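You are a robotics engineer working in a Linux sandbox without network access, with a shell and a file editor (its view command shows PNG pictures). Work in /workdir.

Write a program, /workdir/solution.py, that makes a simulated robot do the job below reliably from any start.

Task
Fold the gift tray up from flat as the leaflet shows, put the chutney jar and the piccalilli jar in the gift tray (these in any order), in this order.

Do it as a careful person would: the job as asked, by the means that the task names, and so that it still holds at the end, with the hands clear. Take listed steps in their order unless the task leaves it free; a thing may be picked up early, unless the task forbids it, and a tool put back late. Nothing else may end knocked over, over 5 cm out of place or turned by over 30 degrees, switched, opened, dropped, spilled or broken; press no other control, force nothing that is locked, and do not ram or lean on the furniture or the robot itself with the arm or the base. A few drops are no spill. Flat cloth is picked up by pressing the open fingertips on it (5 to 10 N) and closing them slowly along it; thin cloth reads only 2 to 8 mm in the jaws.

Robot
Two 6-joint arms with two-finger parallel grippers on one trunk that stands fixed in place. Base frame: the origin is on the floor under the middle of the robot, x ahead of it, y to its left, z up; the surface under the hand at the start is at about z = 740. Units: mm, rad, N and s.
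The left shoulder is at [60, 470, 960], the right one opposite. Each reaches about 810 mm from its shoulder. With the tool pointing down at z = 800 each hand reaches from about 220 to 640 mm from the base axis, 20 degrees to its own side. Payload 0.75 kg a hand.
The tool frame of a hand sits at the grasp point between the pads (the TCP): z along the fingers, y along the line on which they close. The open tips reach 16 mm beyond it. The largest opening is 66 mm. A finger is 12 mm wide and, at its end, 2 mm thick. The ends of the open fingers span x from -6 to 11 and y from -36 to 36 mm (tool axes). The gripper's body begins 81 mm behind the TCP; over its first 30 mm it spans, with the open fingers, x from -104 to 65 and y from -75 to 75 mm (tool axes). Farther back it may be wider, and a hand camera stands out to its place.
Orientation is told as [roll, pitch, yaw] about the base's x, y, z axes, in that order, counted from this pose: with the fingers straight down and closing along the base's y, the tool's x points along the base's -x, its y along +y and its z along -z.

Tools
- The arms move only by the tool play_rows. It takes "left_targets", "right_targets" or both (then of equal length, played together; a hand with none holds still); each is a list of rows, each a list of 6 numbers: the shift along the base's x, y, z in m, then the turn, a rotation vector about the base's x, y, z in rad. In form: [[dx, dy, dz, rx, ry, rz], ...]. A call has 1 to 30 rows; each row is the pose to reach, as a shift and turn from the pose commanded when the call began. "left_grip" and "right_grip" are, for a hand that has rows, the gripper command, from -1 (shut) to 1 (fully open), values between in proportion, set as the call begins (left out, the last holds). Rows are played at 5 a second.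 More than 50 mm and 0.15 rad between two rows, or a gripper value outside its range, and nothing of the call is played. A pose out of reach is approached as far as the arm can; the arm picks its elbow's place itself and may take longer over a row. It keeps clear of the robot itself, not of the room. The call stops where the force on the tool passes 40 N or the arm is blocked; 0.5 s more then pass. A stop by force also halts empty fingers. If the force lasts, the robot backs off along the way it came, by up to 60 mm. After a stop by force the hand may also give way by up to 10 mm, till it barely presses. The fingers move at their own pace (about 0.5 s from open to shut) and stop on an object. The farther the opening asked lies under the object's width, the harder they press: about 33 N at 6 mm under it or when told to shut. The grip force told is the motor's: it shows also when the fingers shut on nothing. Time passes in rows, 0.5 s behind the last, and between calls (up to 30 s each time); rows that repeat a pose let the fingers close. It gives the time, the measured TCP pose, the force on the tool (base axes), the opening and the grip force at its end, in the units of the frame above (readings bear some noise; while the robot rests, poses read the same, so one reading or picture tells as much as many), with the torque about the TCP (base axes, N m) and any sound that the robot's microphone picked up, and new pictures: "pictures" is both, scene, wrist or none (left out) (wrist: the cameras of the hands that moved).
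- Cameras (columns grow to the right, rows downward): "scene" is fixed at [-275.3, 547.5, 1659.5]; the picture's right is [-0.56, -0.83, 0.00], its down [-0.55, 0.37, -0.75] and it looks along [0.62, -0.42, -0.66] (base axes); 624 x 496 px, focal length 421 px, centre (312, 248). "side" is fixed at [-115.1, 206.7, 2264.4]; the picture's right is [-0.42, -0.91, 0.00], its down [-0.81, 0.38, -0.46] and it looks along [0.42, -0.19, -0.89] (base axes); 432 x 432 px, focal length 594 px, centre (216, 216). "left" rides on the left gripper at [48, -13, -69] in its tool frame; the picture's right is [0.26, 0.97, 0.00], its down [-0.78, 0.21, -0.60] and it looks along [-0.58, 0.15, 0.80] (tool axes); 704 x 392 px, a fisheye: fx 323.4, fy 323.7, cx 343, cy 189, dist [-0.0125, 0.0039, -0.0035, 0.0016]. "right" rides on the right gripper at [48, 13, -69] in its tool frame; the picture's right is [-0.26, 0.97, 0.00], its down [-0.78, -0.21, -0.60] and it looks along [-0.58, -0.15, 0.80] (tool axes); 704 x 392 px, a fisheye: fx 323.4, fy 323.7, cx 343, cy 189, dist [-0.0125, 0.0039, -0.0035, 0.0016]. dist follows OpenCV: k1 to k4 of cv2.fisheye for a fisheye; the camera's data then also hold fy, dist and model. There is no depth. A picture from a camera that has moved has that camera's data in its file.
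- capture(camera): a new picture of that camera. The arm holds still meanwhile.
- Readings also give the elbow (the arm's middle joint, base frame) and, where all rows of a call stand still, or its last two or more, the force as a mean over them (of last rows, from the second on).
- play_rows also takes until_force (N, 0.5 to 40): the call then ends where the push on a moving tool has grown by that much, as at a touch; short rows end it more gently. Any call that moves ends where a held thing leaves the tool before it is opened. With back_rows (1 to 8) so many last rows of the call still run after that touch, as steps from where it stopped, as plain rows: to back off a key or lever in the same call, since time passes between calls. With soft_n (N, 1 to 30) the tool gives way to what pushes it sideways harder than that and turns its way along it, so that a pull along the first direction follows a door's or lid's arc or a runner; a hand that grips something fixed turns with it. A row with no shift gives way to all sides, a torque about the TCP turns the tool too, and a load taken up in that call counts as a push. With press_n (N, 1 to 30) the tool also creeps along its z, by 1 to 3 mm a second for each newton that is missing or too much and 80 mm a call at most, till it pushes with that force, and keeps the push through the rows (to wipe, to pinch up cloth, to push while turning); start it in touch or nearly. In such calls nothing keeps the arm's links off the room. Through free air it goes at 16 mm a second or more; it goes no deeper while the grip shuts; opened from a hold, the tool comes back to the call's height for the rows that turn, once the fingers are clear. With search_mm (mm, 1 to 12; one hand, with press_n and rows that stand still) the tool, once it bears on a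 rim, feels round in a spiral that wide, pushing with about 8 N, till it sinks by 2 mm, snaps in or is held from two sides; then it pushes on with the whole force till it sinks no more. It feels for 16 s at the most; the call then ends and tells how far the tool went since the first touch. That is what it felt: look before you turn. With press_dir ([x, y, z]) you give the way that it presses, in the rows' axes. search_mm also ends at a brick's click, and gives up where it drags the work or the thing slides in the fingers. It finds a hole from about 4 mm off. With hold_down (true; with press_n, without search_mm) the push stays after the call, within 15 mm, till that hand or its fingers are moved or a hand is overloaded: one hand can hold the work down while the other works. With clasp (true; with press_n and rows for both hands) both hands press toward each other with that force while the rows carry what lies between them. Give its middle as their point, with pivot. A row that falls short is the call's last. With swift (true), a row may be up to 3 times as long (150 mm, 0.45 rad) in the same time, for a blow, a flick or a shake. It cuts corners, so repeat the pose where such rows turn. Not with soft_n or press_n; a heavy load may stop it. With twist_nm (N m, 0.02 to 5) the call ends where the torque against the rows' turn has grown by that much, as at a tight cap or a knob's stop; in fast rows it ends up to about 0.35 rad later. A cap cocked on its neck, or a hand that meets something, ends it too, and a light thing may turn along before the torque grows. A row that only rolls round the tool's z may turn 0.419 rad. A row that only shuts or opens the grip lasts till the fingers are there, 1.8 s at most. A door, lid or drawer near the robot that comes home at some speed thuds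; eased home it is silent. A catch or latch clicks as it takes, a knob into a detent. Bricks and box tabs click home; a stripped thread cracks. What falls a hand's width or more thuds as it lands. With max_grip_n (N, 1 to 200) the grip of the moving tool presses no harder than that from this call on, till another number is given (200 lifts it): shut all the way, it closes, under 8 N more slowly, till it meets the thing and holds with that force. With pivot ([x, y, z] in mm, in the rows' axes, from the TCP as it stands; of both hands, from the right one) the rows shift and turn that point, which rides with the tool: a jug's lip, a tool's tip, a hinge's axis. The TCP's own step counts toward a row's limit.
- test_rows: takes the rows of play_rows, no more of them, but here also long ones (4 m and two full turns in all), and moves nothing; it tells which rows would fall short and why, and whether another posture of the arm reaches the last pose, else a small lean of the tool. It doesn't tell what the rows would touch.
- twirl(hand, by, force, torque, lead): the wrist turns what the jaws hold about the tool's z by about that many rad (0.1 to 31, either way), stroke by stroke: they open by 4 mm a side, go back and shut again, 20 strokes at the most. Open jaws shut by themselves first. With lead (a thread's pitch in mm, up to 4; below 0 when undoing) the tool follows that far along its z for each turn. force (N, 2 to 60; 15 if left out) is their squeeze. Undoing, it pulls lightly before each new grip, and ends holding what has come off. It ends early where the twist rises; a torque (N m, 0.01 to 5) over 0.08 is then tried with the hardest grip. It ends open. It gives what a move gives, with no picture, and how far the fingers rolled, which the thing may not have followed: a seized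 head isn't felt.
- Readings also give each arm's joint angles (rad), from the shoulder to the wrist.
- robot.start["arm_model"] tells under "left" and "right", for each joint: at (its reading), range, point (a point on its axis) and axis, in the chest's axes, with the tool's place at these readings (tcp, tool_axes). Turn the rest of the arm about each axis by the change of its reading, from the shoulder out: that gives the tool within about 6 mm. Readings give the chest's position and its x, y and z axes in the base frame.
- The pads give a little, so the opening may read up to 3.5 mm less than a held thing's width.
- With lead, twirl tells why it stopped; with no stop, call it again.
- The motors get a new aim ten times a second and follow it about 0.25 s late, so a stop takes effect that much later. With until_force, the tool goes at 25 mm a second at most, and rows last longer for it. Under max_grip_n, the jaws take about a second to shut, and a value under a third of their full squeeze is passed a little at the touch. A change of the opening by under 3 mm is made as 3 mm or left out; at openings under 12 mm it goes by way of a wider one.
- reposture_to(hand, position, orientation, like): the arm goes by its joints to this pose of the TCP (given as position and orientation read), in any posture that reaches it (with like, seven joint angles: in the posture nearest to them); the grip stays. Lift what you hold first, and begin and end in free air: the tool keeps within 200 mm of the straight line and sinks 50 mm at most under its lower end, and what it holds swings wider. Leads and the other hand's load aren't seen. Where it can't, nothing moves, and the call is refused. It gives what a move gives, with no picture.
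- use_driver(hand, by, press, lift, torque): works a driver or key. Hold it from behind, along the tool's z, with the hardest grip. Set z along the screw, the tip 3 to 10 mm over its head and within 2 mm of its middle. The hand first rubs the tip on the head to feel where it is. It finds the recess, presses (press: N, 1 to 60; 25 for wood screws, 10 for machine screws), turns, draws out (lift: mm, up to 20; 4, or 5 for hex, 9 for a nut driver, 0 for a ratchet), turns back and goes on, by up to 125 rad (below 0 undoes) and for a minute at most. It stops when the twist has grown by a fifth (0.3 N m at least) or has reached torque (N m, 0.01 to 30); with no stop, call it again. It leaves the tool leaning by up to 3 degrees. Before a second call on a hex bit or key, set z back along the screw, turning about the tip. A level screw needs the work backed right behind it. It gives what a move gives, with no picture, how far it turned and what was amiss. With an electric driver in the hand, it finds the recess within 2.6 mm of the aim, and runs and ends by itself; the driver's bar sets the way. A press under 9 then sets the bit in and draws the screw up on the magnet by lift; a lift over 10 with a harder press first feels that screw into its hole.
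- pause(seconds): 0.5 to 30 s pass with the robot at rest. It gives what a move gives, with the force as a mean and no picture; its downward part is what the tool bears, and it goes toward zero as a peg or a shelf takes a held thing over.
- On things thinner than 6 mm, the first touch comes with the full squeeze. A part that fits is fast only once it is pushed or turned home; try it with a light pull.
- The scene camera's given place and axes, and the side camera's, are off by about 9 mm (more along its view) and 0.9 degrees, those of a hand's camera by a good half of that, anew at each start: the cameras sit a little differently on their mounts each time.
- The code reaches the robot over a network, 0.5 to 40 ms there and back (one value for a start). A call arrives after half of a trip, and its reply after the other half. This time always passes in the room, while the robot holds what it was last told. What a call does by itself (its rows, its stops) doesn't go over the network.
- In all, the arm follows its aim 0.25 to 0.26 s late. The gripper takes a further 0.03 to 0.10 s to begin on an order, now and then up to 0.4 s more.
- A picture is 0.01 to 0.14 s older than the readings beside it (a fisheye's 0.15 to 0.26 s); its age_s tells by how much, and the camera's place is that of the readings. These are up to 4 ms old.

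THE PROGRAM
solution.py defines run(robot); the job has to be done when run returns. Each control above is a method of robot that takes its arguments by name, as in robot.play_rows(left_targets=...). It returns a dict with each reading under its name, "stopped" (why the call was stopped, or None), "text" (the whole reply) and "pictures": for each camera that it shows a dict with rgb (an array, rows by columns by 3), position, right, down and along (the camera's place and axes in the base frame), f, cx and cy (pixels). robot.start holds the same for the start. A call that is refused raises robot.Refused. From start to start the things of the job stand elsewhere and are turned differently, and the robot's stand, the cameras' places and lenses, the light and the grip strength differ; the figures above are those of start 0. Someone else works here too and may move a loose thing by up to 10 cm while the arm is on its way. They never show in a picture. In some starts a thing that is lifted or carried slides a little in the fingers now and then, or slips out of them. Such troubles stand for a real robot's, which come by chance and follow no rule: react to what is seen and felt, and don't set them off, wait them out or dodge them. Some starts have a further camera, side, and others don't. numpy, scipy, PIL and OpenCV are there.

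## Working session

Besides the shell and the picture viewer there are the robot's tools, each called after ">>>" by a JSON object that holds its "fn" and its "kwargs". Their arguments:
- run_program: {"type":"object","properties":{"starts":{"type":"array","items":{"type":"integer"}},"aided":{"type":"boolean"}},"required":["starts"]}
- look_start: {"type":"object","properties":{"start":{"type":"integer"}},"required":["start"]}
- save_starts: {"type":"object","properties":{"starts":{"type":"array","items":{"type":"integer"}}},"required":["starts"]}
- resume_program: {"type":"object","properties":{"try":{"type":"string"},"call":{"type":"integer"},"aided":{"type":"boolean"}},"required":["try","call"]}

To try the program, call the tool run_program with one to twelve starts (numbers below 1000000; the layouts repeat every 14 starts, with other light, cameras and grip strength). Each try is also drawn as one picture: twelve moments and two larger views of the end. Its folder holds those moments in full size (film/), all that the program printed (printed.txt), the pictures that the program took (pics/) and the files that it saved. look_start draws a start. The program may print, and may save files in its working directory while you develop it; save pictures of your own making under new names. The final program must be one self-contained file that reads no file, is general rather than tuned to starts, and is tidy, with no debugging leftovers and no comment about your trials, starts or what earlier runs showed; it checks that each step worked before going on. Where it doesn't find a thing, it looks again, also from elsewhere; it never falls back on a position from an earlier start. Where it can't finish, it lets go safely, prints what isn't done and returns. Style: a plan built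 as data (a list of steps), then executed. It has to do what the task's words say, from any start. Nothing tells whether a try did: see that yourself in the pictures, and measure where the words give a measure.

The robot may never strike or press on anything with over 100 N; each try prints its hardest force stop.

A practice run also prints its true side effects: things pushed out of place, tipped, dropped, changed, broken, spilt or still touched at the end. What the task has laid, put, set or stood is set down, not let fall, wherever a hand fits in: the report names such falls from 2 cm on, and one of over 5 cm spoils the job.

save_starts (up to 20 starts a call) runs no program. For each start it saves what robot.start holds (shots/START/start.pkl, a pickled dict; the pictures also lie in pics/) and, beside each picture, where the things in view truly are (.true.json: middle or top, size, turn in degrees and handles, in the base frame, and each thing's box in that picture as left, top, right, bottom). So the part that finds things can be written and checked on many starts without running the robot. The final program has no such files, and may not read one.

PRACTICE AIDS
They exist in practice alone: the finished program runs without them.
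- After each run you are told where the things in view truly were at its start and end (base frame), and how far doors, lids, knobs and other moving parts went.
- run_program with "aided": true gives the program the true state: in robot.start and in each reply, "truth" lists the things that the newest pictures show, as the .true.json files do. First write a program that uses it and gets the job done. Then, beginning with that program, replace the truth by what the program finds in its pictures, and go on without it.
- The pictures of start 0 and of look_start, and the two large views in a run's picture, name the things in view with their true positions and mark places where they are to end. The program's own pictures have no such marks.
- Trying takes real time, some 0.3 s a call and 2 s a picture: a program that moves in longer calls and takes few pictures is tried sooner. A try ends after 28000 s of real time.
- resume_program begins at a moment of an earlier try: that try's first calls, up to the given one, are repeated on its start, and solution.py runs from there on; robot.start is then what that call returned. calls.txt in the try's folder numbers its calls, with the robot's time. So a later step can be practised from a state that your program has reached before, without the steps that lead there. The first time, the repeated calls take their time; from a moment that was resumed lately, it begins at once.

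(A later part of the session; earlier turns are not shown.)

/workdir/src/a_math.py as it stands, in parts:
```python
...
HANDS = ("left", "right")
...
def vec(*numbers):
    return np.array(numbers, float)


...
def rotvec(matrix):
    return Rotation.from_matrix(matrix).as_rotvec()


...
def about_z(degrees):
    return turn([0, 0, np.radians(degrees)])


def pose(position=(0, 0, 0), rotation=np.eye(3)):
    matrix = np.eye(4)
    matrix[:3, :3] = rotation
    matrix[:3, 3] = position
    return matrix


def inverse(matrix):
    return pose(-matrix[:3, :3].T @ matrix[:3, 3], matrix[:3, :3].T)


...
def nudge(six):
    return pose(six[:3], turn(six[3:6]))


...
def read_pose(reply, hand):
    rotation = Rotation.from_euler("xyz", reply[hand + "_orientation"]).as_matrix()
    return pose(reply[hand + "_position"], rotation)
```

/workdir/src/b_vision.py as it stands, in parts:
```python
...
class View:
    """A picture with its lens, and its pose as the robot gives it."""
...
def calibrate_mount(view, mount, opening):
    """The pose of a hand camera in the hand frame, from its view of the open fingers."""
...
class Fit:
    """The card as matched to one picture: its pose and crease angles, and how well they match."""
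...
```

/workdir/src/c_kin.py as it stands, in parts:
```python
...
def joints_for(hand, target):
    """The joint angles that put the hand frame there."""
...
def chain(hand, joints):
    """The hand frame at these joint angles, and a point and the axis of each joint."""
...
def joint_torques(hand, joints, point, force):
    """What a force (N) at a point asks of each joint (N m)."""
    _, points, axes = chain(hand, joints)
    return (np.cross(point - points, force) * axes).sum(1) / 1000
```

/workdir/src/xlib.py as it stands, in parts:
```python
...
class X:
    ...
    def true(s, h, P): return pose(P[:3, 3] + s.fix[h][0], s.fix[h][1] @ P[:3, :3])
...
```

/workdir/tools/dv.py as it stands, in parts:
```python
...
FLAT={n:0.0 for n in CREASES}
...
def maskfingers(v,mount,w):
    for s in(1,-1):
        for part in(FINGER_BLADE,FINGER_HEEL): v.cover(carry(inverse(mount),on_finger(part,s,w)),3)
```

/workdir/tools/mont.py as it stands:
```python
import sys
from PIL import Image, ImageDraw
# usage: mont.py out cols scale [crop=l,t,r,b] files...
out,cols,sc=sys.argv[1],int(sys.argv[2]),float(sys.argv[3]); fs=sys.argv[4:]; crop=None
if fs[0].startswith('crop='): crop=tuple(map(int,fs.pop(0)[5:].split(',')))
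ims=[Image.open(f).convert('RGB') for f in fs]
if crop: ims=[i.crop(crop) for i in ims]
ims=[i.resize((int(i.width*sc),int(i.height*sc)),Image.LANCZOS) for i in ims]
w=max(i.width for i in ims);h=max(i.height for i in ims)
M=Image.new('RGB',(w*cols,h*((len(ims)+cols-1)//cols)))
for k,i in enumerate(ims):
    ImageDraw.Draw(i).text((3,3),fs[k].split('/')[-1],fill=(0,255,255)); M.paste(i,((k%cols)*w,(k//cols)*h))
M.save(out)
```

>>> {"fn": "run_program", "kwargs": {"starts": [0,5,11], "aided": true}}

```text
start 0: the program ran to its end; ended at 50 s after 18 calls; force stops 0; side effects: none; picture: runs/011_start0/film.png
truly, at the start (base frame, mm): gift tray middle [451.0, -65.0, 741.0], turned 98.0 degrees; chutney jar middle [680.0, 243.0, 762.0], turned 179.0 degrees; gift tray inside top [447.0, -65.0, 742.0], turned 98.0 degrees; piccalilli jar middle [333.0, -403.0, 762.0], turned -117.0 degrees; gift tray left back ear middle [385.0, -182.0, 741.0], turned to 0.0 degrees (shut 90.0, open 0.0); gift tray back wall middle [370.0, -76.0, 741.0], turned to -0.0 degrees (shut 90.0, open 0.0); gift tray left outer wall middle [466.0, -176.0, 741.0], turned to 0.0 degrees (shut 90.0, open 0.0); gift tray left wall top middle [469.0, -204.0, 741.0], turned to -0.0 degrees (shut 90.0, open 0.0); gift tray left inner wall middle [473.0, -232.0, 741.0], turned to -0.0 degrees (shut 90.0, open 0.0); gift tray right back ear middle [357.0, 32.0, 741.0], turned to -0.0 degrees (shut 90.0, open 0.0); gift tray left front ear middle [545.0, -161.0, 741.0], turned to -0.0 degrees (shut 90.0, open 0.0); gift tray front wall middle [532.0, -54.0, 741.0], turned to -0.0 degrees (shut 90.0, open 0.0); gift tray right outer wall middle [436.0, 46.0, 741.0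], turned to 0.0 degrees (shut 90.0, open 0.0); gift tray right wall top middle [433.0, 74.0, 741.0], turned to -0.0 degrees (shut 90.0, open 0.0); gift tray right inner wall middle [429.0, 102.0, 741.0], turned to -0.0 degrees (shut 90.0, open 0.0)
truly, at the end (base frame, mm): gift tray middle [451.0, -65.0, 741.0], turned 98.0 degrees; chutney jar middle [680.0, 243.0, 762.0], turned 179.0 degrees; gift tray inside top [447.0, -65.0, 742.0], turned 98.0 degrees; piccalilli jar middle [333.0, -403.0, 762.0], turned -117.0 degrees; gift tray right front ear middle [517.0, 53.0, 741.0], turned to -0.0 degrees (shut 90.0, open 0.0); gift tray right wall top middle [433.0, 74.0, 741.0], turned to -0.0 degrees (shut 90.0, open 0.0); gift tray right inner wall middle [429.0, 102.0, 741.0], turned to -0.0 degrees (shut 90.0, open 0.0); gift tray right outer wall middle [436.0, 46.0, 741.0], turned to 0.0 degrees (shut 90.0, open 0.0); gift tray left outer wall middle [466.0, -176.0, 741.0], turned to 0.0 degrees (shut 90.0, open 0.0); gift tray left wall top middle [469.0, -204.0, 741.0], turned to -0.0 degrees (shut 90.0, open 0.0); gift tray left inner wall middle [473.0, -232.0, 741.0], turned to -0.0 degrees (shut 90.0, open 0.0); gift tray left front ear middle [545.0, -161.0, 741.0], turned to -0.0 degrees (shut 90.0, open 0.0); gift tray left back ear middle [385.0, -182.0, 741.0], turned to 0.0 degrees (shut 90.0, open 0.0); gift tray right back ear middle [357.0, 32.0, 741.0], turned to -0.0 degrees (shut 90.0, open 0.0); gift tray front wall middle [532.0, -54.0, 741.0], turned to -0.0 degrees (shut 90.0, open 0.0); gift tray back wall middle [370.0, -76.0, 741.0], turned to -0.0 degrees (shut 90.0, open 0.0)
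truly, parts that move: gift tray left back ear turns from 90 (shut) to 0 (open) degrees: 0 at the start, 0 to 0 on the way, 0 at the end; gift tray back wall turns from 90 (shut) to 0 (open) degrees: -0 at the start, -0 to -0 on the way, -0 at the end; gift tray left outer wall turns from 90 (shut) to 0 (open) degrees: 0 at the start, 0 to 0 on the way, 0 at the end; gift tray left wall top turns from 90 (shut) to 0 (open) degrees: -0 at the start, -0 to -0 on the way, -0 at the end; gift tray left inner wall turns from 90 (shut) to 0 (open) degrees: -0 at the start, -0 to -0 on the way, -0 at the end; gift tray right back ear turns from 90 (shut) to 0 (open) degrees: -0 at the start, -0 to -0 on the way, -0 at the end; gift tray left front ear turns from 90 (shut) to 0 (open) degrees: -0 at the start, -0 to -0 on the way, -0 at the end; gift tray front wall turns from 90 (shut) to 0 (open) degrees: -0 at the start, -0 to -0 on the way, -0 at the end
ip[400.6 201.2 933.6] e[ 2.5 -1.1 -0.4] F[-5.9  4.7 -0.8] w66.0 | r tip[ 399.9 -201.3  933.1] e[ 2.   0.8 -0.9] F[0.1 0.5 3.1] w66.0
     [451.0, -65.0, 741.0] 98.0 0 
3 base | l tip[432.   69.  815.6] e[ 0.1 -0.2 -3.9] F[ 0.7 -0.3  2.6] w66.0 | r tip[ 435.1 -220.   830.3] e[ 0.8 -0.4  1. ] F[0.6 1.1 3.3] w66.0
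4 base | l tip[468.6  75.9 828.3] e[ 0.7  1.4 -4.1] F[0.9 0.  1.6] w66.0 | r tip[ 452.5 -234.6  829.1] e[-0.6 -0.4 -0.3] F[2.2 0.1 2.9] w66.0
5 base | l tip[494.4  82.3 825.4] e[ 0.9  4.2 -5.5] F[-5.3  2.1  3. ] w66.0 | r tip[ 470.5 -160.8  826.3] e[ 0.1  0.  -1.6] F[1.8 0.3 1.3] w66.0
6 base | l tip[404.3  77.1 830. ] e[-1.1  0.9  0.2] F[ 1.1 -1.6  2.7] w66.0 | r tip[ 476.5 -204.9  819.6] e[-1.2  0.8 -0.2] F[0.7 0.1 3.6] w66.0
7 base | l tip[395.2  42.  811.2] e[-0.3  1.  -4.1] F[ 1.6 -1.1  2.9] w66.0 | r tip[ 382.7 -174.2  825. ] e[-1.1 -0.4  1.8] F[1.1 0.7 2.9] w66.0
8 base | l tip[474.1  25.2 823.7] e[ 0.3  0.1 -5.4] F[ 1.3 -0.6  2. ] w66.0 | r tip[ 483.  -154.1  824.3] e[ 0.7 -0.8 -2.9] F[-5.2 -1.7  2.1] w66.0
9 base | l tip[457.5  39.5 824.5] e[ 1.7  0.5 -3.7] F[ 1.  -1.1  0.9] w66.0 | r tip[ 463.9 -160.7  831.4] e[-0.5 -0.9 -1.9] F[1.8 0.1 2.1] w66.0
10 base | l tip[440.4  99.  805.9] e[ 0.3  1.1 -2.6] F[ 1.4 -1.   2.4] w66.0 | r tip[ 454.8 -210.2  810.8] e[-1.3  0.  -0.4] F[2.1 1.3 2.9] w66.0
11 base | l tip[495.   62.7 832.9] e[ 0.4  1.  -3.7] F[ 1.1 -0.8  2.9] w66.0 | r tip[ 430.5 -201.3  827.9] e[ 0.5 -0.5 -0.2] F[1.6 1.9 3.3] w66.0
12 base | l tip[431.2 105.8 812.8] e[ 0.3  0.7 -1.9] F[0.6 0.5 1.9] w66.0 | r tip[ 439.7 -228.4  822. ] e[ 0.3 -0.4  0.1] F[1.2 1.7 2.8] w66.0
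13 base | l tip[421.2  83.1 827.4] e[ 1.7  2.4 -1.5] F[ 1.8 -1.3  2.1] w66.0 | r tip[ 448.4 -179.6  829.7] e[ 0.3  0.4 -0.4] F[0.8 0.6 1.7] w66.0
14 base | l tip[466.1  47.7 832.1] e[-0.2  1.  -4.8] F[ 0.3 -0.9  3.7] w66.0 | r tip[ 469.  -218.6  814.3] e[-2.1 -0.3 -0.6] F[1.2 1.5 2. ] w66.0
15 base | l tip[388.8  24.1 823.2] e[ 0.8  1.3 -2.8] F[ 1.3 -0.6  2.7] w66.0 | r tip[ 409.3 -207.6  829.4] e[-0.7  0.7  0.8] F[1.4 0.9 2.8] w66.0
16 base | l tip[409.9  48.4 823.5] e[ 0.8  2.2 -3.3] F[-1.2  0.3  2.6] w66.0 | r tip[ 383.7 -210.4  806.1] e[-1.6  0.1  1.1] F[0.7 1.  2.8] w66.0
17 base | l tip[495.7  24.9 818. ] e[-1.   3.4 -8.7] F[-1.3  1.2  1.7] w66.0 | r tip[ 453.  -187.5  808. ] e[-0.  -1.7  0.7] F[-0.2 -0.3  1.8] w66.0
18 base | l tip[489.3  97.3 801.7] e[ -3.1   1.6 -17. ] F[ 7.5 -5.7  0.6] w66.0 | r tip[ 475.6 -155.9  834. ] e[ 0.4 -0.7 -1.1] F[2.2 0.1 3. ] w66.0

start 5: the program ran to its end; ended at 53 s after 18 calls; force stops 0; side effects: none; picture: runs/011_start5/film.png
truly, at the start (base frame, mm): gift tray middle [403.0, -1.0, 741.0], turned 113.0 degrees; chutney jar middle [331.0, 268.0, 762.0], turned -137.0 degrees; gift tray inside top [399.0, -3.0, 742.0], turned 113.0 degrees; piccalilli jar middle [459.0, -294.0, 762.0], turned 138.0 degrees; gift tray right inner wall middle [337.0, 153.0, 741.0], turned to -0.0 degrees (shut 90.0, open 0.0); gift tray right wall top middle [348.0, 128.0, 741.0], turned to -0.0 degrees (shut 90.0, open 0.0); gift tray right outer wall middle [359.0, 102.0, 741.0], turned to 0.0 degrees (shut 90.0, open 0.0); gift tray right front ear middle [434.0, 129.0, 741.0], turned to -0.0 degrees (shut 90.0, open 0.0); gift tray left back ear middle [371.0, -132.0, 741.0], turned to 0.0 degrees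 (shut 90.0, open 0.0); gift tray right back ear middle [286.0, 66.0, 741.0], turned to -0.0 degrees (shut 90.0, open 0.0); gift tray back wall middle [327.0, -34.0, 741.0], turned to -0.0 degrees (shut 90.0, open 0.0); gift tray left outer wall middle [447.0, -104.0, 741.0], turned to 0.0 degrees (shut 90.0, open 0.0); gift tray left wall top middle [458.0, -130.0, 741.0], turned to -0.0 degrees (shut 90.0, open 0.0); gift tray left inner wall middle [469.0, -156.0, 741.0], turned to -0.0 degrees (shut 90.0, open 0.0); gift tray front wall middle [478.0, 31.0, 741.0], turned to -0.0 degrees (shut 90.0, open 0.0); gift tray left front ear middle [519.0, -69.0, 741.0], turned to -0.0 degrees (shut 90.0, open 0.0)
truly, at the end (base frame, mm): gift tray middle [403.0, -1.0, 741.0], turned 113.0 degrees; chutney jar middle [331.0, 268.0, 762.0], turned -137.0 degrees; gift tray inside top [399.0, -3.0, 742.0], turned 113.0 degrees; piccalilli jar middle [459.0, -294.0, 762.0], turned 138.0 degrees; gift tray left back ear middle [371.0, -132.0, 741.0], turned to 0.0 degrees (shut 90.0, open 0.0); gift tray right inner wall middle [337.0, 153.0, 741.0], turned to -0.0 degrees (shut 90.0, open 0.0); gift tray right wall top middle [348.0, 128.0, 741.0], turned to -0.0 degrees (shut 90.0, open 0.0); gift tray left outer wall middle [447.0, -104.0, 741.0], turned to 0.0 degrees (shut 90.0, open 0.0); gift tray right outer wall middle [359.0, 102.0, 741.0], turned to 0.0 degrees (shut 90.0, open 0.0); gift tray left wall top middle [458.0, -130.0, 741.0], turned to -0.0 degrees (shut 90.0, open 0.0); gift tray left inner wall middle [469.0, -156.0, 741.0], turned to -0.0 degrees (shut 90.0, open 0.0); gift tray back wall middle [327.0, -34.0, 741.0], turned to -0.0 degrees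 (shut 90.0, open 0.0); gift tray right front ear middle [434.0, 129.0, 741.0], turned to -0.0 degrees (shut 90.0, open 0.0); gift tray right back ear middle [286.0, 66.0, 741.0], turned to -0.0 degrees (shut 90.0, open 0.0); gift tray left front ear middle [519.0, -69.0, 741.0], turned to -0.0 degrees (shut 90.0, open 0.0); gift tray front wall middle [478.0, 31.0, 741.0], turned to -0.0 degrees (shut 90.0, open 0.0)
truly, parts that move: gift tray right inner wall turns from 90 (shut) to 0 (open) degrees: -0 at the start, -0 to -0 on the way, -0 at the end; gift tray right wall top turns from 90 (shut) to 0 (open) degrees: -0 at the start, -0 to -0 on the way, -0 at the end; gift tray right outer wall turns from 90 (shut) to 0 (open) degrees: 0 at the start, 0 to 0 on the way, 0 at the end; gift tray right front ear turns from 90 (shut) to 0 (open) degrees: -0 at the start, -0 to -0 on the way, -0 at the end; gift tray left back ear turns from 90 (shut) to 0 (open) degrees: 0 at the start, 0 to 0 on the way, 0 at the end; gift tray right back ear turns from 90 (shut) to 0 (open) degrees: -0 at the start, -0 to -0 on the way, -0 at the end; gift tray back wall turns from 90 (shut) to 0 (open) degrees: -0 at the start, -0 to -0 on the way, -0 at the end; gift tray left outer wall turns from 90 (shut) to 0 (open) degrees: 0 at the start, 0 to 0 on the way, 0 at the end
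 | l tip[399.6 200.7 933.7] e[ 1.7 -1.4 -0.3] F[-0.4 -0.4  3.1] w65.9 | r tip[ 400.4 -202.5  935.5] e[ 2.5 -0.4  1.5] F[0.6 0.1 1.3] w65.9
     [403.0, -1.0, 741.0] 113.0 0 
3 base | l tip[351.3  92.3 822.1] e[0.5 0.1 0.5] F[ 1.5 -0.3  2.5] w65.9 | r tip[ 415.1 -156.6  816.2] e[-0.6 -1.4  0.5] F[1.  0.4 2. ] w65.9
4 base | l tip[357.  151.2 817. ] e[-0.1  0.2  2.2] F[ 0.9 -0.3  1.6] w65.9 | r tip[ 370.9 -129.8  807.6] e[-0.3 -0.9 -0.4] F[1.1 0.3 1.6] w65.9
5 base | l tip[354.3 156.3 827.6] e[ 0.4 -0.1  0.3] F[ 0.6 -0.4  1.5] w65.9 | r tip[383.9 -95.9 829.3] e[-0.6  1.6 -0.4] F[0.7 1.  1.7] w65.9
6 base | l tip[355.3 154.5 821.2] e[-0.5  0.5  1.1] F[ 1.5 -0.5  2. ] w65.9 | r tip[ 410.1 -139.3  829.9] e[ 1.3 -1.2 -1.5] F[ 0.7 -0.4  2. ] w65.9
7 base | l tip[374.9 133.1 832. ] e[ 0.7 -0.9 -0.3] F[-0.2 -1.2  2.9] w65.9 | r tip[432.1 -97.6 818.8] e[-0.9  0.4 -3.1] F[ 1.2 -0.2  1.9] w65.9
8 base | l tip[348.1 125.9 830.8] e[0.4 1.5 2. ] F[ 0.6 -0.2  2.1] w65.9 | r tip[ 407.1 -156.6  818. ] e[-0.1  0.8  0.5] F[0.6 0.2 1.4] w65.9
9 base | l tip[420.7 147.7 814.5] e[ 1.6 -1.   0.7] F[ 1.4 -0.6  2.1] w65.9 | r tip[336.4 -96.6 818.3] e[-1.5  1.7  0.1] F[0.1 0.8 2. ] w65.9
10 base | l tip[405.2 143.7 831.2] e[ 1.  -0.4 -1.3] F[ 0.1 -1.7  3.1] w65.9 | r tip[ 333.3 -156.9  834.1] e[-1.2  0.9  1.2] F[1.3 0.1 2.5] w65.9
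11 base | l tip[446.5 122.5 833.7] e[ 1.1 -0.2 -0.6] F[ 0.9 -1.1  2.2] w65.9 | r tip[ 429.9 -156.8  821.6] e[ 0.4 -0.6  1.5] F[-2.  -0.1  2. ] w65.9
12 base | l tip[403.1 133.2 813.6] e[-1.2 -0.9 -1.8] F[ 0.4 -1.1  1.6] w65.9 | r tip[ 366.  -147.2  815.5] e[-1.6 -0.4  0.9] F[-0.9 -0.5  2.2] w65.9
13 base | l tip[335.8 116.4 821.4] e[1.1 0.1 3.1] F[ 1.  -0.4  2.9] w65.9 | r tip[ 367.8 -152.2  822.9] e[-0.5 -1.  -0.7] F[1.9 0.6 1.2] w65.9
14 base | l tip[371.1 139.1 819.7] e[ 0.2  1.3 -0.4] F[ 1.1 -1.2  2.4] w65.9 | r tip[ 443.6 -156.4  831.8] e[ 1.2  0.  -1.7] F[-0.7  0.3  2.7] w65.9
15 base | l tip[448.1 135.8 827.3] e[-0.8  0.2 -1.3] F[ 1.1 -0.2  1.7] w65.9 | r tip[ 342.8 -101.4  812.2] e[-2.4  0.   0.3] F[0.  0.7 0.9] w65.9
16 base | l tip[448.7 121.4 825.5] e[ 1.2 -0.7 -1.5] F[ 0.9 -0.5  2.1] w65.9 | r tip[ 344.5 -126.   824.8] e[ 0.1 -0.3  0.7] F[0.1 1.1 2.6] w65.9
17 base | l tip[433.4 155.1 819.1] e[ 1.4 -1.3  0.9] F[ 1.1 -0.2  2.2] w65.9 | r tip[ 410.3 -107.3  822.2] e[ 1.5  0.  -1.5] F[0.2 0.2 1.7] w65.9
18 base | l tip[343.3 165.7 825.9] e[-0.1  1.1  1.6] F[ 0.9 -1.8  3.1] w65.9 | r tip[ 373.9 -126.5  813.1] e[-0.9 -0.5 -0.6] F[1.4 0.9 3.2] w65.9

start 11: the program ran to its end; ended at 53 s after 18 calls; force stops 0; side effects: none; picture: runs/011_start11/film.png
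truly, at the start (base frame, mm): gift tray middle [401.0, -32.0, 741.0], turned 16.0 degrees; chutney jar middle [456.0, 213.0, 762.0], turned 161.0 degrees; gift tray inside top [400.0, -28.0, 742.0], turned 16.0 degrees; piccalilli jar middle [236.0, -280.0, 762.0], turned -87.0 degrees; gift tray front wall middle [424.0, -111.0, 741.0], turned to -0.0 degrees (shut 90.0, open 0.0); gift tray left front ear middle [320.0, -139.0, 741.0], turned to -0.0 degrees (shut 90.0, open 0.0); gift tray right front ear middle [527.0, -79.0, 741.0], turned to -0.0 degrees (shut 90.0, open 0.0); gift tray left outer wall middle [294.0, -63.0, 741.0], turned to 0.0 degrees (shut 90.0, open 0.0); gift tray left back ear middle [276.0, 16.0, 741.0], turned to 0.0 degrees (shut 90.0, open 0.0); gift tray left wall top middle [267.0, -71.0, 741.0], turned to -0.0 degrees (shut 90.0, open 0.0); gift tray back wall middle [379.0, 47.0, 741.0], turned to -0.0 degrees (shut 90.0, open 0.0); gift tray left inner wall middle [240.0, -78.0, 741.0], turned to -0.0 degrees (shut 90.0, open 0.0); gift tray right outer wall middle [509.0, -1.0, 741.0], turned to 0.0 degrees (shut 90.0, open 0.0); gift tray right wall top middle [536.0, 7.0, 741.0], turned to -0.0 degrees (shut 90.0, open 0.0); gift tray right inner wall middle [563.0, 15.0, 741.0], turned to -0.0 degrees (shut 90.0, open 0.0); gift tray right back ear middle [483.0, 76.0, 741.0], turned to -0.0 degrees (shut 90.0, open 0.0)
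truly, at the end (base frame, mm): gift tray middle [401.0, -32.0, 741.0], turned 16.0 degrees; chutney jar middle [456.0, 213.0, 762.0], turned 161.0 degrees; gift tray inside top [400.0, -28.0, 742.0], turned 16.0 degrees; piccalilli jar middle [236.0, -280.0, 762.0], turned -87.0 degrees; gift tray front wall middle [424.0, -111.0, 741.0], turned to -0.0 degrees (shut 90.0, open 0.0); gift tray left front ear middle [320.0, -139.0, 741.0], turned to -0.0 degrees (shut 90.0, open 0.0); gift tray back wall middle [379.0, 47.0, 741.0], turned to -0.0 degrees (shut 90.0, open 0.0); gift tray right back ear middle [483.0, 76.0, 741.0], turned to -0.0 degrees (shut 90.0, open 0.0); gift tray left outer wall middle [294.0, -63.0, 741.0], turned to 0.0 degrees (shut 90.0, open 0.0); gift tray right outer wall middle [509.0, -1.0, 741.0], turned to 0.0 degrees (shut 90.0, open 0.0); gift tray left wall top middle [267.0, -71.0, 741.0], turned to -0.0 degrees (shut 90.0, open 0.0); gift tray right front ear middle [527.0, -79.0, 741.0], turned to -0.0 degrees (shut 90.0, open 0.0); gift tray left back ear middle [276.0, 16.0, 741.0], turned to 0.0 degrees (shut 90.0, open 0.0); gift tray right wall top middle [536.0, 7.0, 741.0], turned to -0.0 degrees (shut 90.0, open 0.0); gift tray left inner wall middle [240.0, -78.0, 741.0], turned to -0.0 degrees (shut 90.0, open 0.0); gift tray right inner wall middle [563.0, 15.0, 741.0], turned to -0.0 degrees (shut 90.0, open 0.0)
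truly, parts that move: gift tray front wall turns from 90 (shut) to 0 (open) degrees: -0 at the start, -0 to -0 on the way, -0 at the end; gift tray left front ear turns from 90 (shut) to 0 (open) degrees: -0 at the start, -0 to -0 on the way, -0 at the end; gift tray right front ear turns from 90 (shut) to 0 (open) degrees: -0 at the start, -0 to -0 on the way, -0 at the end; gift tray left outer wall turns from 90 (shut) to 0 (open) degrees: 0 at the start, 0 to 0 on the way, 0 at the end; gift tray left back ear turns from 90 (shut) to 0 (open) degrees: 0 at the start, 0 to 0 on the way, 0 at the end; gift tray left wall top turns from 90 (shut) to 0 (open) degrees: -0 at the start, -0 to -0 on the way, -0 at the end; gift tray back wall turns from 90 (shut) to 0 (open) degrees: -0 at the start, -0 to -0 on the way, -0 at the end; gift tray left inner wall turns from 90 (shut) to 0 (open) degrees: -0 at the start, -0 to -0 on the way, -0 at the end
1 up | l tip[399.5 202.4 936.5] e[1.7 0.3 2.5] F[ 0.6 -0.7  2.6] w65.9 | r tip[ 401.6 -201.2  934.5] e[3.6 0.9 0.5] F[0.7 0.3 1.9] w65.9
     [401.0, -32.0, 741.0] 16.0 0 
3 base | l tip[445.8 118.1 805.9] e[-0.9  0.8  0. ] F[ 0.7 -0.3  1.7] w65.9 | r tip[ 378.2 -174.7  833.6] e[0.2 1.8 1.2] F[0.8 0.9 1.7] w65.9
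4 base | l tip[358.6 108.  833.3] e[-0.6  0.7  1.7] F[ 0.9 -0.2  2.4] w65.9 | r tip[ 408.3 -176.1  811.9] e[ 0.1 -0.6  1.3] F[0.2 0.5 2.1] w65.9
5 base | l tip[332.5 128.7 834.9] e[-0.3  0.5  0.9] F[ 0.6 -1.8  2.3] w65.9 | r tip[ 376.8 -154.3  833.2] e[-0.4  0.8  0.7] F[0.1 0.  1.6] w65.9
6 base | l tip[432.4  63.6 815.6] e[-0.8  1.6 -3.1] F[ 0.7 -0.9  3. ] w65.9 | r tip[ 383.2 -164.2  827.8] e[2.2 1.  1.5] F[0.3 0.1 2.1] w65.9
7 base | l tip[422.8 118.5 830.5] e[-0.8  0.9  0.9] F[ 1.1 -0.7  3.1] w65.9 | r tip[ 412.  -190.   806.6] e[ 0.7 -0.9  1.1] F[0.4 0.8 2.6] w65.9
8 base | l tip[342.1  95.7 833.3] e[0.2 0.2 1.5] F[ 0.6 -1.2  2.8] w65.9 | r tip[ 381.3 -143.1  825.8] e[1.9 1.  1.5] F[1.  0.3 1.8] w65.9
9 base | l tip[356.4  93.1 819.6] e[-0.1  1.9  0.1] F[ 1.7 -0.7  2.9] w65.9 | r tip[ 355.3 -169.4  819. ] e[ 0.3 -0.9  2.4] F[0.6 0.8 2.1] w65.9
10 base | l tip[342.1 123.9 833.5] e[-0.5 -0.1  0.5] F[ 0.1 -0.8  3.7] w65.9 | r tip[ 365.2 -164.1  834.6] e[-0.2  0.6  2.2] F[1.4 0.4 2.8] w65.9
11 base | l tip[444.  106.  823.3] e[ 1.   1.2 -1. ] F[ 2.8 -0.5  1.6] w65.9 | r tip[ 353.  -133.8  824.4] e[-0.1 -1.2  0.6] F[0.7 0.  1.9] w65.9
12 base | l tip[397.1  90.5 811.1] e[0.4 0.9 0. ] F[ 0.9 -0.3  2. ] w65.9 | r tip[ 401.6 -130.7  810.7] e[ 0.9 -0.6  0.5] F[ 1.7 -0.1  2.9] w65.9
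13 base | l tip[340.5  87.  817.9] e[-2.4  1.8 -1.3] F[ 0.9 -0.9  2. ] w65.9 | r tip[ 333.5 -191.8  839.9] e[ 1.6 -1.3  2.4] F[1.6 0.7 2.3] w65.9
14 base | l tip[431.8  53.7 835.6] e[ 1.2 -0.5 -1.6] F[ 0.6 -0.3  1.8] w65.9 | r tip[ 402.9 -132.4  820.2] e[-0.1 -0.6 -0.7] F[0.4 0.8 1.3] w65.9
15 base | l tip[392.5 129.9 809.4] e[0.2 1.  0.4] F[ 0.9 -1.1  3.9] w65.9 | r tip[ 418.3 -192.3  819.2] e[-0.1  0.6  0.4] F[0.8 0.9 2.2] w65.9
16 base | l tip[342.9  85.2 832.9] e[-1.2  0.  -0.1] F[ 0.1 -1.4  2.6] w65.9 | r tip[ 391.9 -134.6  811.1] e[-0.   0.3 -1.1] F[1.1 0.2 1.5] w65.9
17 base | l tip[347.8  93.6 833.3] e[-1.3  1.  -0. ] F[ 1.  -1.   1.7] w65.9 | r tip[ 404.1 -170.2  838.8] e[ 1.8 -0.3 -0.5] F[0.  0.7 2.2] w65.9
18 base | l tip[406.9 105.4 824.2] e[-1.7  1.8 -1. ] F[ 1.1 -0.9  2.2] w65.9 | r tip[ 395.8 -182.5  809.5] e[-0.8 -1.1  1.9] F[0.7 0.6 1.7] w65.9
```

```bash
cd /workdir && cat > tools/cal1.py <<'EOF'
exec(open('/workdir/tools/dv.py').read());exec(open('/workdir/src/c_kin.py').read())
np.set_printoptions(precision=1,suppress=True,linewidth=200)
OUT={}
for d in sorted(glob.glob('/workdir/runs/011_*')):
    L=pickle.load(open(d+'/log.pkl','rb'))
    g=[t for t in L[0]['r']['truth'] if t['name']=='gift tray'][0]; K=pose((*g['centre'][:2],740),about_z(g['yaw']))
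    for h in HANDS:
        ls=[l for l in L[1:] if h in l['r'].get('pictures',{})]
        Ms=[]
        for l in ls:
            v=View(l['r']['pictures'][h]); H=read_pose(l['r'],h); m=calibrate_mount(v,inverse(H)@v.pose,l['r'][h+'_gripper_width'])
            if m is not None: Ms.append(m)
        print(d[-7:],h,len(Ms),len(ls),np.std([m[:3,3] for m in Ms],0).round(2),Ms[0][:3,3])
        M=Ms[0]; rows=[]
        for l in ls:
            v=View(l['r']['pictures'][h]); H=read_pose(l['r'],h); v.pose=H@M; maskfingers(v,M,66)
            f=Fit(v,K,FLAT,{},vec(20,20,15,4,4,5),(40,25,15,8,5,3,2))
            T=K@inverse(f.card)@H
            rows.append((joints_for(h,H),H,T,f.count,f.share,f.place_doubt))
            if '5' in d[-2:]: print('  ',joints_for(h,H).round(2),f.count,'%.2f %.2f'%(f.share,f.place_doubt),T[:3,3]-H[:3,3],np.degrees(rotvec(T[:3,:3]@H[:3,:3].T)),np.degrees(joints_for(h,T)-joints_for(h,H)))
        OUT[d,h]=rows
pickle.dump(OUT,open('/workdir/view/cal.pkl','wb'))
EOF
python3 tools/cal1.py
```

```text
_start0 left 12 17 [0.1 0.1 0. ] [-41.9  -9.9  67.6]
_start0 right 16 17 [0.  0.1 0. ] [-50.7  11.9  74. ]
start11 left 16 17 [0.  0.1 0.1] [-44.9 -13.2  76.7]
start11 right 17 17 [0.  0.1 0. ] [-47.1  20.5  71.2]
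_start5 left 17 17 [0.  0.1 0. ] [-52.7 -16.2  70.8]
   [-0.7  0.3  1.5 -0.   1.3  0.2] 117 1.00 0.62 [-0.6 -0.9  3.5] [-3.   1.2  5.5] [ 1.3 -0.8  0.7 -3.2 -0.8 -3.4]
   [-0.8  0.5  1.7 -0.4  0.8 -0.4] 107 0.87 0.23 [ 2.4 -0.4  5.1] [-2.1  2.2  6.3] [ 0.8 -0.9  1.  -3.2 -1.2 -3.4]
   [-0.8  0.3  2.  -0.2  0.5  2. ] 132 0.89 0.24 [3.  1.3 4.3] [-2.9  2.3  6.4] [ 1.3 -0.7  0.4 -4.1 -0.4 -2.4]
   [-0.8  0.4  1.7 -0.   1.   0.4] 137 1.00 0.24 [-1.2 -1.1  3.1] [-2.5  1.4  6.3] [ 1.  -0.9  0.9 -3.2 -1.  -3.5]
   [-0.8  0.5  1.7 -0.   1.   0.5] 139 1.00 0.23 [-0.6 -1.1  3. ] [-2.5  1.3  6.4] [ 1.  -0.8  0.9 -3.2 -1.1 -3.6]
   [-0.8  0.3  1.9 -0.2  0.6  2. ] 122 0.88 0.27 [2.9 1.2 4.5] [-2.9  2.3  6.2] [ 1.2 -0.7  0.5 -3.7 -0.6 -2.8]
   [-0.8  0.3  1.9 -0.4  0.7  1. ] 132 0.90 0.26 [3.5 0.2 5.5] [-2.4  2.4  6.3] [ 1.2 -0.7  0.6 -3.6 -0.6 -2.9]
   [-0.7  0.4  1.8 -0.1  0.5  0.1] 91 0.85 0.50 [0.4 1.7 3.9] [-3.5  1.7  6.1] [ 0.9 -1.   1.2 -3.6 -1.4 -3. ]
   [-0.7  0.4  1.8 -0.3  0.7  0.8] 122 0.90 0.37 [3.3 1.5 4.6] [-2.9  2.1  6.3] [ 1.2 -0.7  0.7 -3.6 -0.8 -3. ]
   [-0.7  0.5  1.6 -0.2  0.8  2.2] 148 0.98 0.30 [2.8 0.7 4.6] [-3.1  2.3  6. ] [ 1.1 -0.6  0.6 -3.6 -0.6 -3.1]
   [-0.8  0.6  1.5 -0.   1.1  1.9] 138 0.90 0.20 [-0.6 -1.   3.2] [-2.4  1.5  6. ] [ 1.  -0.7  0.6 -3.2 -0.6 -3.4]
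   [-0.8  0.4  1.9 -0.5  0.7  1.3] 134 0.85 0.25 [ 3.5 -0.6  5.3] [-2.   2.5  6.3] [ 1.1 -0.6  0.5 -3.5 -0.5 -3.1]
   [-0.7  0.4  1.9 -0.4  0.6 -0.6] 79 1.00 0.41 [3.4 0.4 4.6] [-2.5  2.   6.4] [ 1.  -0.7  0.7 -3.2 -0.9 -3.3]
   [-0.7  0.5  1.6 -0.2  0.7  0.6] 93 0.95 0.54 [2.8 1.8 4.3] [-3.4  2.1  6.2] [ 1.2 -0.7  0.9 -3.8 -1.  -2.9]
   [-0.5  0.5  1.8 -1.   0.7  0.2] 83 0.84 0.87 [7.1 4.  6.3] [-2.1  2.7  6. ] [ 0.9 -0.8  0.8 -3.1 -0.9 -3.3]
   [-0.5  0.4  2.  -1.2  0.5  1.8] 116 0.94 0.70 [7.2 6.6 4.3] [-2.5  2.7  6.1] [ 1.2 -0.5  0.7 -3.6 -0.3 -2.6]
   [-0.8  0.4  1.8  0.   0.9 -0.7] 34 0.77 3.90 [-3.2 -2.7  0.8] [-1.7 -0.3  6. ] [-0.2 -0.9  1.3 -0.9 -1.9 -5.6]
_start5 right 16 17 [0.1 0.1 0.1] [-46.4  13.1  68.5]
   [ 0.7  0.3  1.5  0.   1.3 -0.2] 132 1.00 0.43 [-3.6  4.5  2.8] [ 3.3  0.1 -1.3] [-0.5 -1.4  1.6  2.8 -2.2  0.1]
   [ 0.6  0.5  1.8  0.4  0.7 -1.1] 113 0.86 0.32 [2.8 0.7 4.6] [ 2.7 -0.1 -2.6] [-0.8 -0.9  1.3  3.8 -1.9 -1.2]
   [ 0.7  0.5  1.8  0.4  0.7 -1.1] 103 0.85 0.30 [3.1 1.6 5. ] [ 2.6  0.1 -2.7] [-0.7 -0.9  1.1  3.7 -1.8 -1.2]
   [ 0.8  0.5  1.6  0.4  0.8 -1.1] 112 0.99 0.32 [1.6 1.9 4.8] [ 3.   0.1 -2.5] [-0.6 -1.1  1.7  3.7 -2.5 -1. ]
   [ 0.6  0.4  2.   1.2  0.5 -0.2] 83 0.84 0.60 [ 6.  -5.6  5. ] [ 0.9 -0.6 -3.7] [-0.4 -1.1  1.3  4.  -2.1 -1.3]
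   [ 0.6  0.5  1.9  1.2  0.4 -0.1] 82 0.84 0.50 [ 6.7 -5.2  4.7] [ 1.  -0.6 -3.7] [-0.3 -1.   1.3  3.9 -2.5 -1.3]
   [ 0.6  0.4  1.8  0.4  0.7 -0.9] 119 0.88 0.35 [3.2 0.4 5.6] [ 2.7  0.2 -2.6] [-0.9 -0.9  0.9  3.8 -1.4 -1.2]
   [ 0.8  0.4  1.8  0.4  0.7 -1.2] 128 0.94 0.27 [2.6 2.6 4. ] [ 2.8  0.2 -2.6] [-0.7 -0.8  1.3  3.9 -2.2 -1.4]
   [ 0.8  0.4  1.8  0.   1.  -0.2] 108 0.98 0.67 [-2.4  4.6  2.7] [ 3.   0.6 -2.1] [-0.5 -1.   1.1  3.  -2.  -0.2]
   [ 0.4  0.6  1.9  1.5  0.9 -0.8] 83 0.90 0.87 [ 7.8 -5.9  2.6] [ 0.7 -0.8 -4.2] [-0.6 -0.9  1.9  4.8 -1.9 -2.5]
   [ 0.8  0.5  1.6  0.   1.  -0.6] 118 0.87 0.31 [-2.   4.6  3.2] [ 3.3  0.7 -2.1] [-0.7 -1.   1.2  3.4 -2.  -0.6]
   [0.8 0.5 1.7 0.  1.  0.8] 55 0.77 0.69 [-2.3  4.5  1.8] [ 2.9  0.  -1.8] [-0.3 -1.   1.5  2.4 -2.5  0.2]
   [ 0.7  0.6  1.4  0.   1.1 -0.1] 95 0.87 0.25 [-2.1  3.4  2.4] [ 3.3  0.  -1.7] [-0.6 -1.4  2.1  2.9 -2.7 -0.2]
   [ 0.7  0.4  2.1  1.4  0.4 -1.9] 129 0.94 0.25 [ 7.2 -4.   3.3] [ 1.1 -0.2 -3.4] [-0.6 -0.7  1.   5.  -1.3 -2.7]
   [ 0.9  0.5  1.6 -0.   1.   1.3] 61 0.88 0.86 [-2.4  4.6  1.9] [ 2.6  0.4 -1.8] [-0.3 -0.8  1.1  2.4 -2.   0.3]
   [ 0.7  0.5  1.6  0.3  0.7 -0.8] 112 0.99 0.28 [1.5 1.  4.6] [ 3.  -0.2 -2.5] [-0.6 -1.2  1.9  3.6 -2.7 -1.1]
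   [ 0.7  0.4  1.9  0.3  0.6 -0.8] 123 0.87 0.30 [2.8 1.3 5.4] [ 2.6  0.1 -2.6] [-0.7 -0.9  1.   3.6 -1.7 -0.9]
```

```bash
cd /workdir && cat > tools/cal2.py <<'EOF'
exec(open('/workdir/tools/dv.py').read());exec(open('/workdir/src/c_kin.py').read())
from scipy.optimize import least_squares
np.set_printoptions(precision=1,suppress=True,linewidth=200)
OUT=pickle.load(open('/workdir/view/cal.pkl','rb'))
for mode in (0,1,2):
  print('mode',mode)
  for (d,h),rows in OUT.items():
    rows=[r for r in rows if r[3]>75 and r[5]<0.9]
    def res(p):
        out=[]
        for q,H,T,*_ in rows:
            g=joint_torques(h,q,H[:3,3]+H[:3,:3]@vec(15,0,100),vec(0,0,-1)); g=g-vec(0,.42,.26,0,0,0)
            P=chain(h,q+np.radians(p[:6]+(mode>1)*g*p[12:18]*10))[0]@nudge(np.r_[0,0,0,np.radians(p[6:9])]*(mode>0))
            P=pose((p[9],p[10],0))@P
            out.append(np.r_[P[:3,3]-T[:3,3],np.degrees(rotvec(P[:3,:3]@T[:3,:3].T))*2])
        return np.r_[np.ravel(out),p[6:9]/0.6,p[9:12]/0.6,p[12:]/3]
    r=least_squares(res,np.zeros(18)); R=res(r.x)[:6*len(rows)].reshape(-1,6)
    print(d[-2:],h[0],len(rows),r.x,'rms',np.sqrt((R**2).mean(0)),'max',np.abs(R).max(0))
EOF
python3 tools/cal2.py
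```

```text
mode 0
t0 l 11 [ 0.7 -1.1  1.5 -3.7 -2.5 -2.3  0.   0.   0.  -1.7  0.5  0.   0.   0.   0.   0.   0.   0. ] rms [0.6 1.1 0.9 0.9 1.4 0.8] max [1.5 2.5 2.4 1.8 2.6 1. ]
t0 r 16 [-0.3  1.5 -2.9 -1.   5.1  4.7 -0.   0.   0.   1.4 -0.1  0.   0.   0.   0.   0.   0.   0. ] rms [0.6 0.9 0.7 0.8 1.2 0.5] max [1.  1.6 1.2 1.7 2.9 1. ]
11 l 13 [ 0.8  0.1 -0.3 -0.9  1.5 -4.   0.   0.  -0.   0.7 -0.2  0.   0.   0.   0.   0.   0.   0. ] rms [0.5 0.7 0.6 0.4 0.4 0.3] max [1.1 1.2 1.4 0.8 1.1 0.5]
11 r 11 [ 1.1  0.  -0.3 -2.4  0.1 -1.   0.   0.  -0.  -0.2  0.1  0.   0.   0.   0.   0.   0.   0. ] rms [0.4 0.6 0.5 0.6 0.4 0.3] max [0.8 1.2 0.9 1.  0.8 0.6]
t5 l 16 [ 1.  -0.7  0.6 -3.1 -0.8 -3.5 -0.   0.   0.  -0.1  0.3  0.   0.   0.   0.   0.   0.   0. ] rms [0.7 0.4 0.5 0.4 0.3 0.3] max [1.7 1.2 1.  0.7 0.7 0.6]
t5 r 15 [-0.6 -0.8  0.8  3.1 -1.6 -0.5 -0.  -0.   0.  -0.9 -0.2  0.   0.   0.   0.   0.   0.   0. ] rms [0.5 0.7 0.8 0.6 0.6 0.4] max [1.  1.7 1.4 1.2 1.1 0.8]
mode 1
t0 l 11 [ 0.8 -1.1  1.5 -3.7 -2.1 -2.3  0.3 -0.9  0.  -1.   0.2  0.   0.   0.   0.   0.   0.   0. ] rms [0.6 0.7 0.9 0.6 0.9 0.6] max [1.5 1.9 2.5 1.3 2.1 0.9]
t0 r 16 [-0.3  1.4 -2.9 -1.   5.1  4.7  0.   0.1 -0.   1.4 -0.1  0.   0.   0.   0.   0.   0.   0. ] rms [0.6 0.9 0.7 0.8 1.2 0.5] max [1.  1.6 1.2 1.7 2.8 1. ]
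11 l 13 [ 0.8  0.1 -0.2 -0.9  1.5 -3.9 -0.   0.1  0.   0.6 -0.1  0.   0.   0.   0.   0.   0.   0. ] rms [0.5 0.7 0.6 0.3 0.4 0.3] max [1.  1.2 1.4 0.6 1.1 0.5]
11 r 11 [ 1.2  0.1 -0.4 -2.5  0.4 -0.8 -0.1 -0.5  0.  -0.1  0.1  0.   0.   0.   0.   0.   0.   0. ] rms [0.4 0.4 0.4 0.2 0.2 0.2] max [0.7 1.  0.8 0.4 0.4 0.4]
t5 l 16 [ 0.9 -0.7  0.6 -2.9 -0.7 -3.7 -0.1 -0.2  0.  -0.1  0.2  0.   0.   0.   0.   0.   0.   0. ] rms [0.7 0.4 0.5 0.3 0.2 0.2] max [1.7 1.  0.9 0.6 0.4 0.5]
t5 r 15 [-0.6 -0.7  0.8  2.9 -1.5 -0.3  0.  -0.5 -0.  -0.7 -0.1  0.   0.   0.   0.   0.   0.   0. ] rms [0.6 0.7 0.7 0.2 0.4 0.2] max [1.1 1.2 1.4 0.4 0.8 0.4]
mode 2
t0 l 11 [ 0.7 -1.3  1.5 -3.7 -2.1 -2.5  0.3 -1.  -0.  -0.8  0.1  0.   0.   0.2 -0.   1.3  0.6 -0.9] rms [0.5 0.7 0.6 0.7 0.7 0.4] max [1.2 2.  1.2 1.5 1.7 0.7]
t0 r 16 [-0.3  1.5 -3.  -1.   5.1  4.7  0.   0.1  0.   1.3 -0.1  0.  -0.  -0.   0.1  0.2  0.2  4.2] rms [0.6 1.  0.7 0.8 1.1 0.5] max [1.  1.7 1.2 1.6 2.2 0.9]
11 l 13 [ 0.8  0.1 -0.2 -0.8  1.5 -4.  -0.1  0.1 -0.   0.5 -0.1  0.  -0.   0.1 -0.7 -0.4  0.4  0.3] rms [0.6 0.5 0.4 0.4 0.4 0.2] max [1.1 0.9 0.9 0.7 1.1 0.5]
11 r 11 [ 1.2  0.1 -0.4 -2.5  0.4 -0.9 -0.1 -0.5  0.  -0.1  0.1  0.  -0.  -0.1  0.2  0.2 -0.1  0.2] rms [0.4 0.4 0.4 0.2 0.2 0.2] max [0.6 0.7 0.6 0.4 0.4 0.5]
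t5 l 16 [ 0.9 -0.7  0.6 -3.  -0.7 -3.7 -0.1 -0.3  0.  -0.   0.2  0.  -0.   0.2 -0.1  0.5  0.3 -0.7] rms [0.6 0.4 0.3 0.3 0.2 0.2] max [1.5 1.2 1.  0.7 0.4 0.4]
t5 r 15 [-0.6 -0.8  0.8  3.  -1.5 -0.1  0.  -0.6  0.  -0.6 -0.1 -0.  -0.   0.2  0.1  1.3  0.3 -0.6] rms [0.5 0.6 0.5 0.3 0.4 0.2] max [0.9 1.1 1.1 1.  0.7 0.6]
```

```bash
cd /workdir
python3 - <<'EOF'
import pickle,json,numpy as np
for i in range(14):
    s=pickle.load(open(f'/workdir/shots/{i}/start.pkl','rb'))
    T={t['name']:t for t in json.load(open(f'/workdir/shots/{i}/pics/000_side.true.json'))['things']}
    T2={t['name']:t for t in json.load(open(f'/workdir/shots/{i}/pics/000_scene.true.json'))['things']}; T={**T2,**T}
    g=lambda n:T[n]['centre'][:2] if n in T else None
    print(i,g('gift tray'),T['gift tray']['yaw'],g('chutney jar'),g('piccalilli jar'),s['arm_model']['left']['point'][1],np.round(s['left_position']),np.round(s['right_position']),[n for n in T if 'gift' not in n and 'jar' not in n])
EOF
python3 tools/mont.py view/a.png 5 0.72 $(for i in $(seq 0 13); do echo shots/$i/pics/000_side.png; done)
```

```text
0 [451.0, -65.0] 98.0 [680.0, 243.0] [333.0, -403.0] [60.0, 470.0, 0.0] [ 359.  675. 1020.] [ 315. -161. 1075.] []
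1 [417.0, 4.0] -123.0 [358.0, 240.0] [450.0, -316.0] [60.0, 470.0, 0.0] [326. 136. 997.] [ 368. -198. 1017.] []
2 [474.0, 33.0] 91.0 [283.0, 237.0] [439.0, -322.0] [60.0, 470.0, 0.0] [ 387.  215. 1036.] [ 396. -128.  971.] []
3 [434.0, 49.0] 111.0 [289.0, 323.0] [427.0, -315.0] [60.0, 470.0, 0.0] [ 327.  134. 1060.] [ 325. -136. 1025.] []
4 [349.0, -135.0] 5.0 [310.0, 237.0] [361.0, -379.0] [60.0, 470.0, 0.0] [350.  41. 990.] [ 406. -323.  972.] []
5 [403.0, -1.0] 113.0 [331.0, 268.0] [459.0, -294.0] [60.0, 470.0, 0.0] [ 371.  192. 1010.] [ 317. -155. 1029.] []
6 [372.0, -61.0] -24.0 [451.0, 257.0] [547.0, -341.0] [60.0, 470.0, 0.0] [340.  91. 986.] [ 292. -747.  968.] []
7 [424.0, 90.0] 113.0 [506.0, 296.0] [370.0, -298.0] [60.0, 470.0, 0.0] [365. 252. 973.] [341. -84. 977.] []
8 [422.0, -53.0] -137.0 [514.0, 411.0] [378.0, -318.0] [60.0, 470.0, 0.0] [ 327.  134. 1027.] [ 392. -140.  945.] []
9 [444.0, -152.0] 81.0 [536.0, 233.0] [327.0, -512.0] [60.0, 470.0, 0.0] [388. 619. 938.] [ 388. -404.  994.] []
10 [372.0, -108.0] -106.0 [372.0, 233.0] [422.0, -309.0] [60.0, 470.0, 0.0] [348.  53. 982.] [ 409. -287. 1032.] []
11 [401.0, -32.0] 16.0 [456.0, 213.0] [236.0, -280.0] [60.0, 470.0, 0.0] [ 274.   90. 1072.] [ 426. -252.  988.] []
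12 [429.0, -76.0] 133.0 [446.0, 249.0] [391.0, -287.0] [60.0, 470.0, 0.0] [ 278.   79. 1061.] [ 366. -199. 1021.] []
13 [499.0, 17.0] -71.0 [514.0, 251.0] [313.0, -286.0] [60.0, 470.0, 0.0] [399. 194. 987.] [ 374. -184.  972.] []
```

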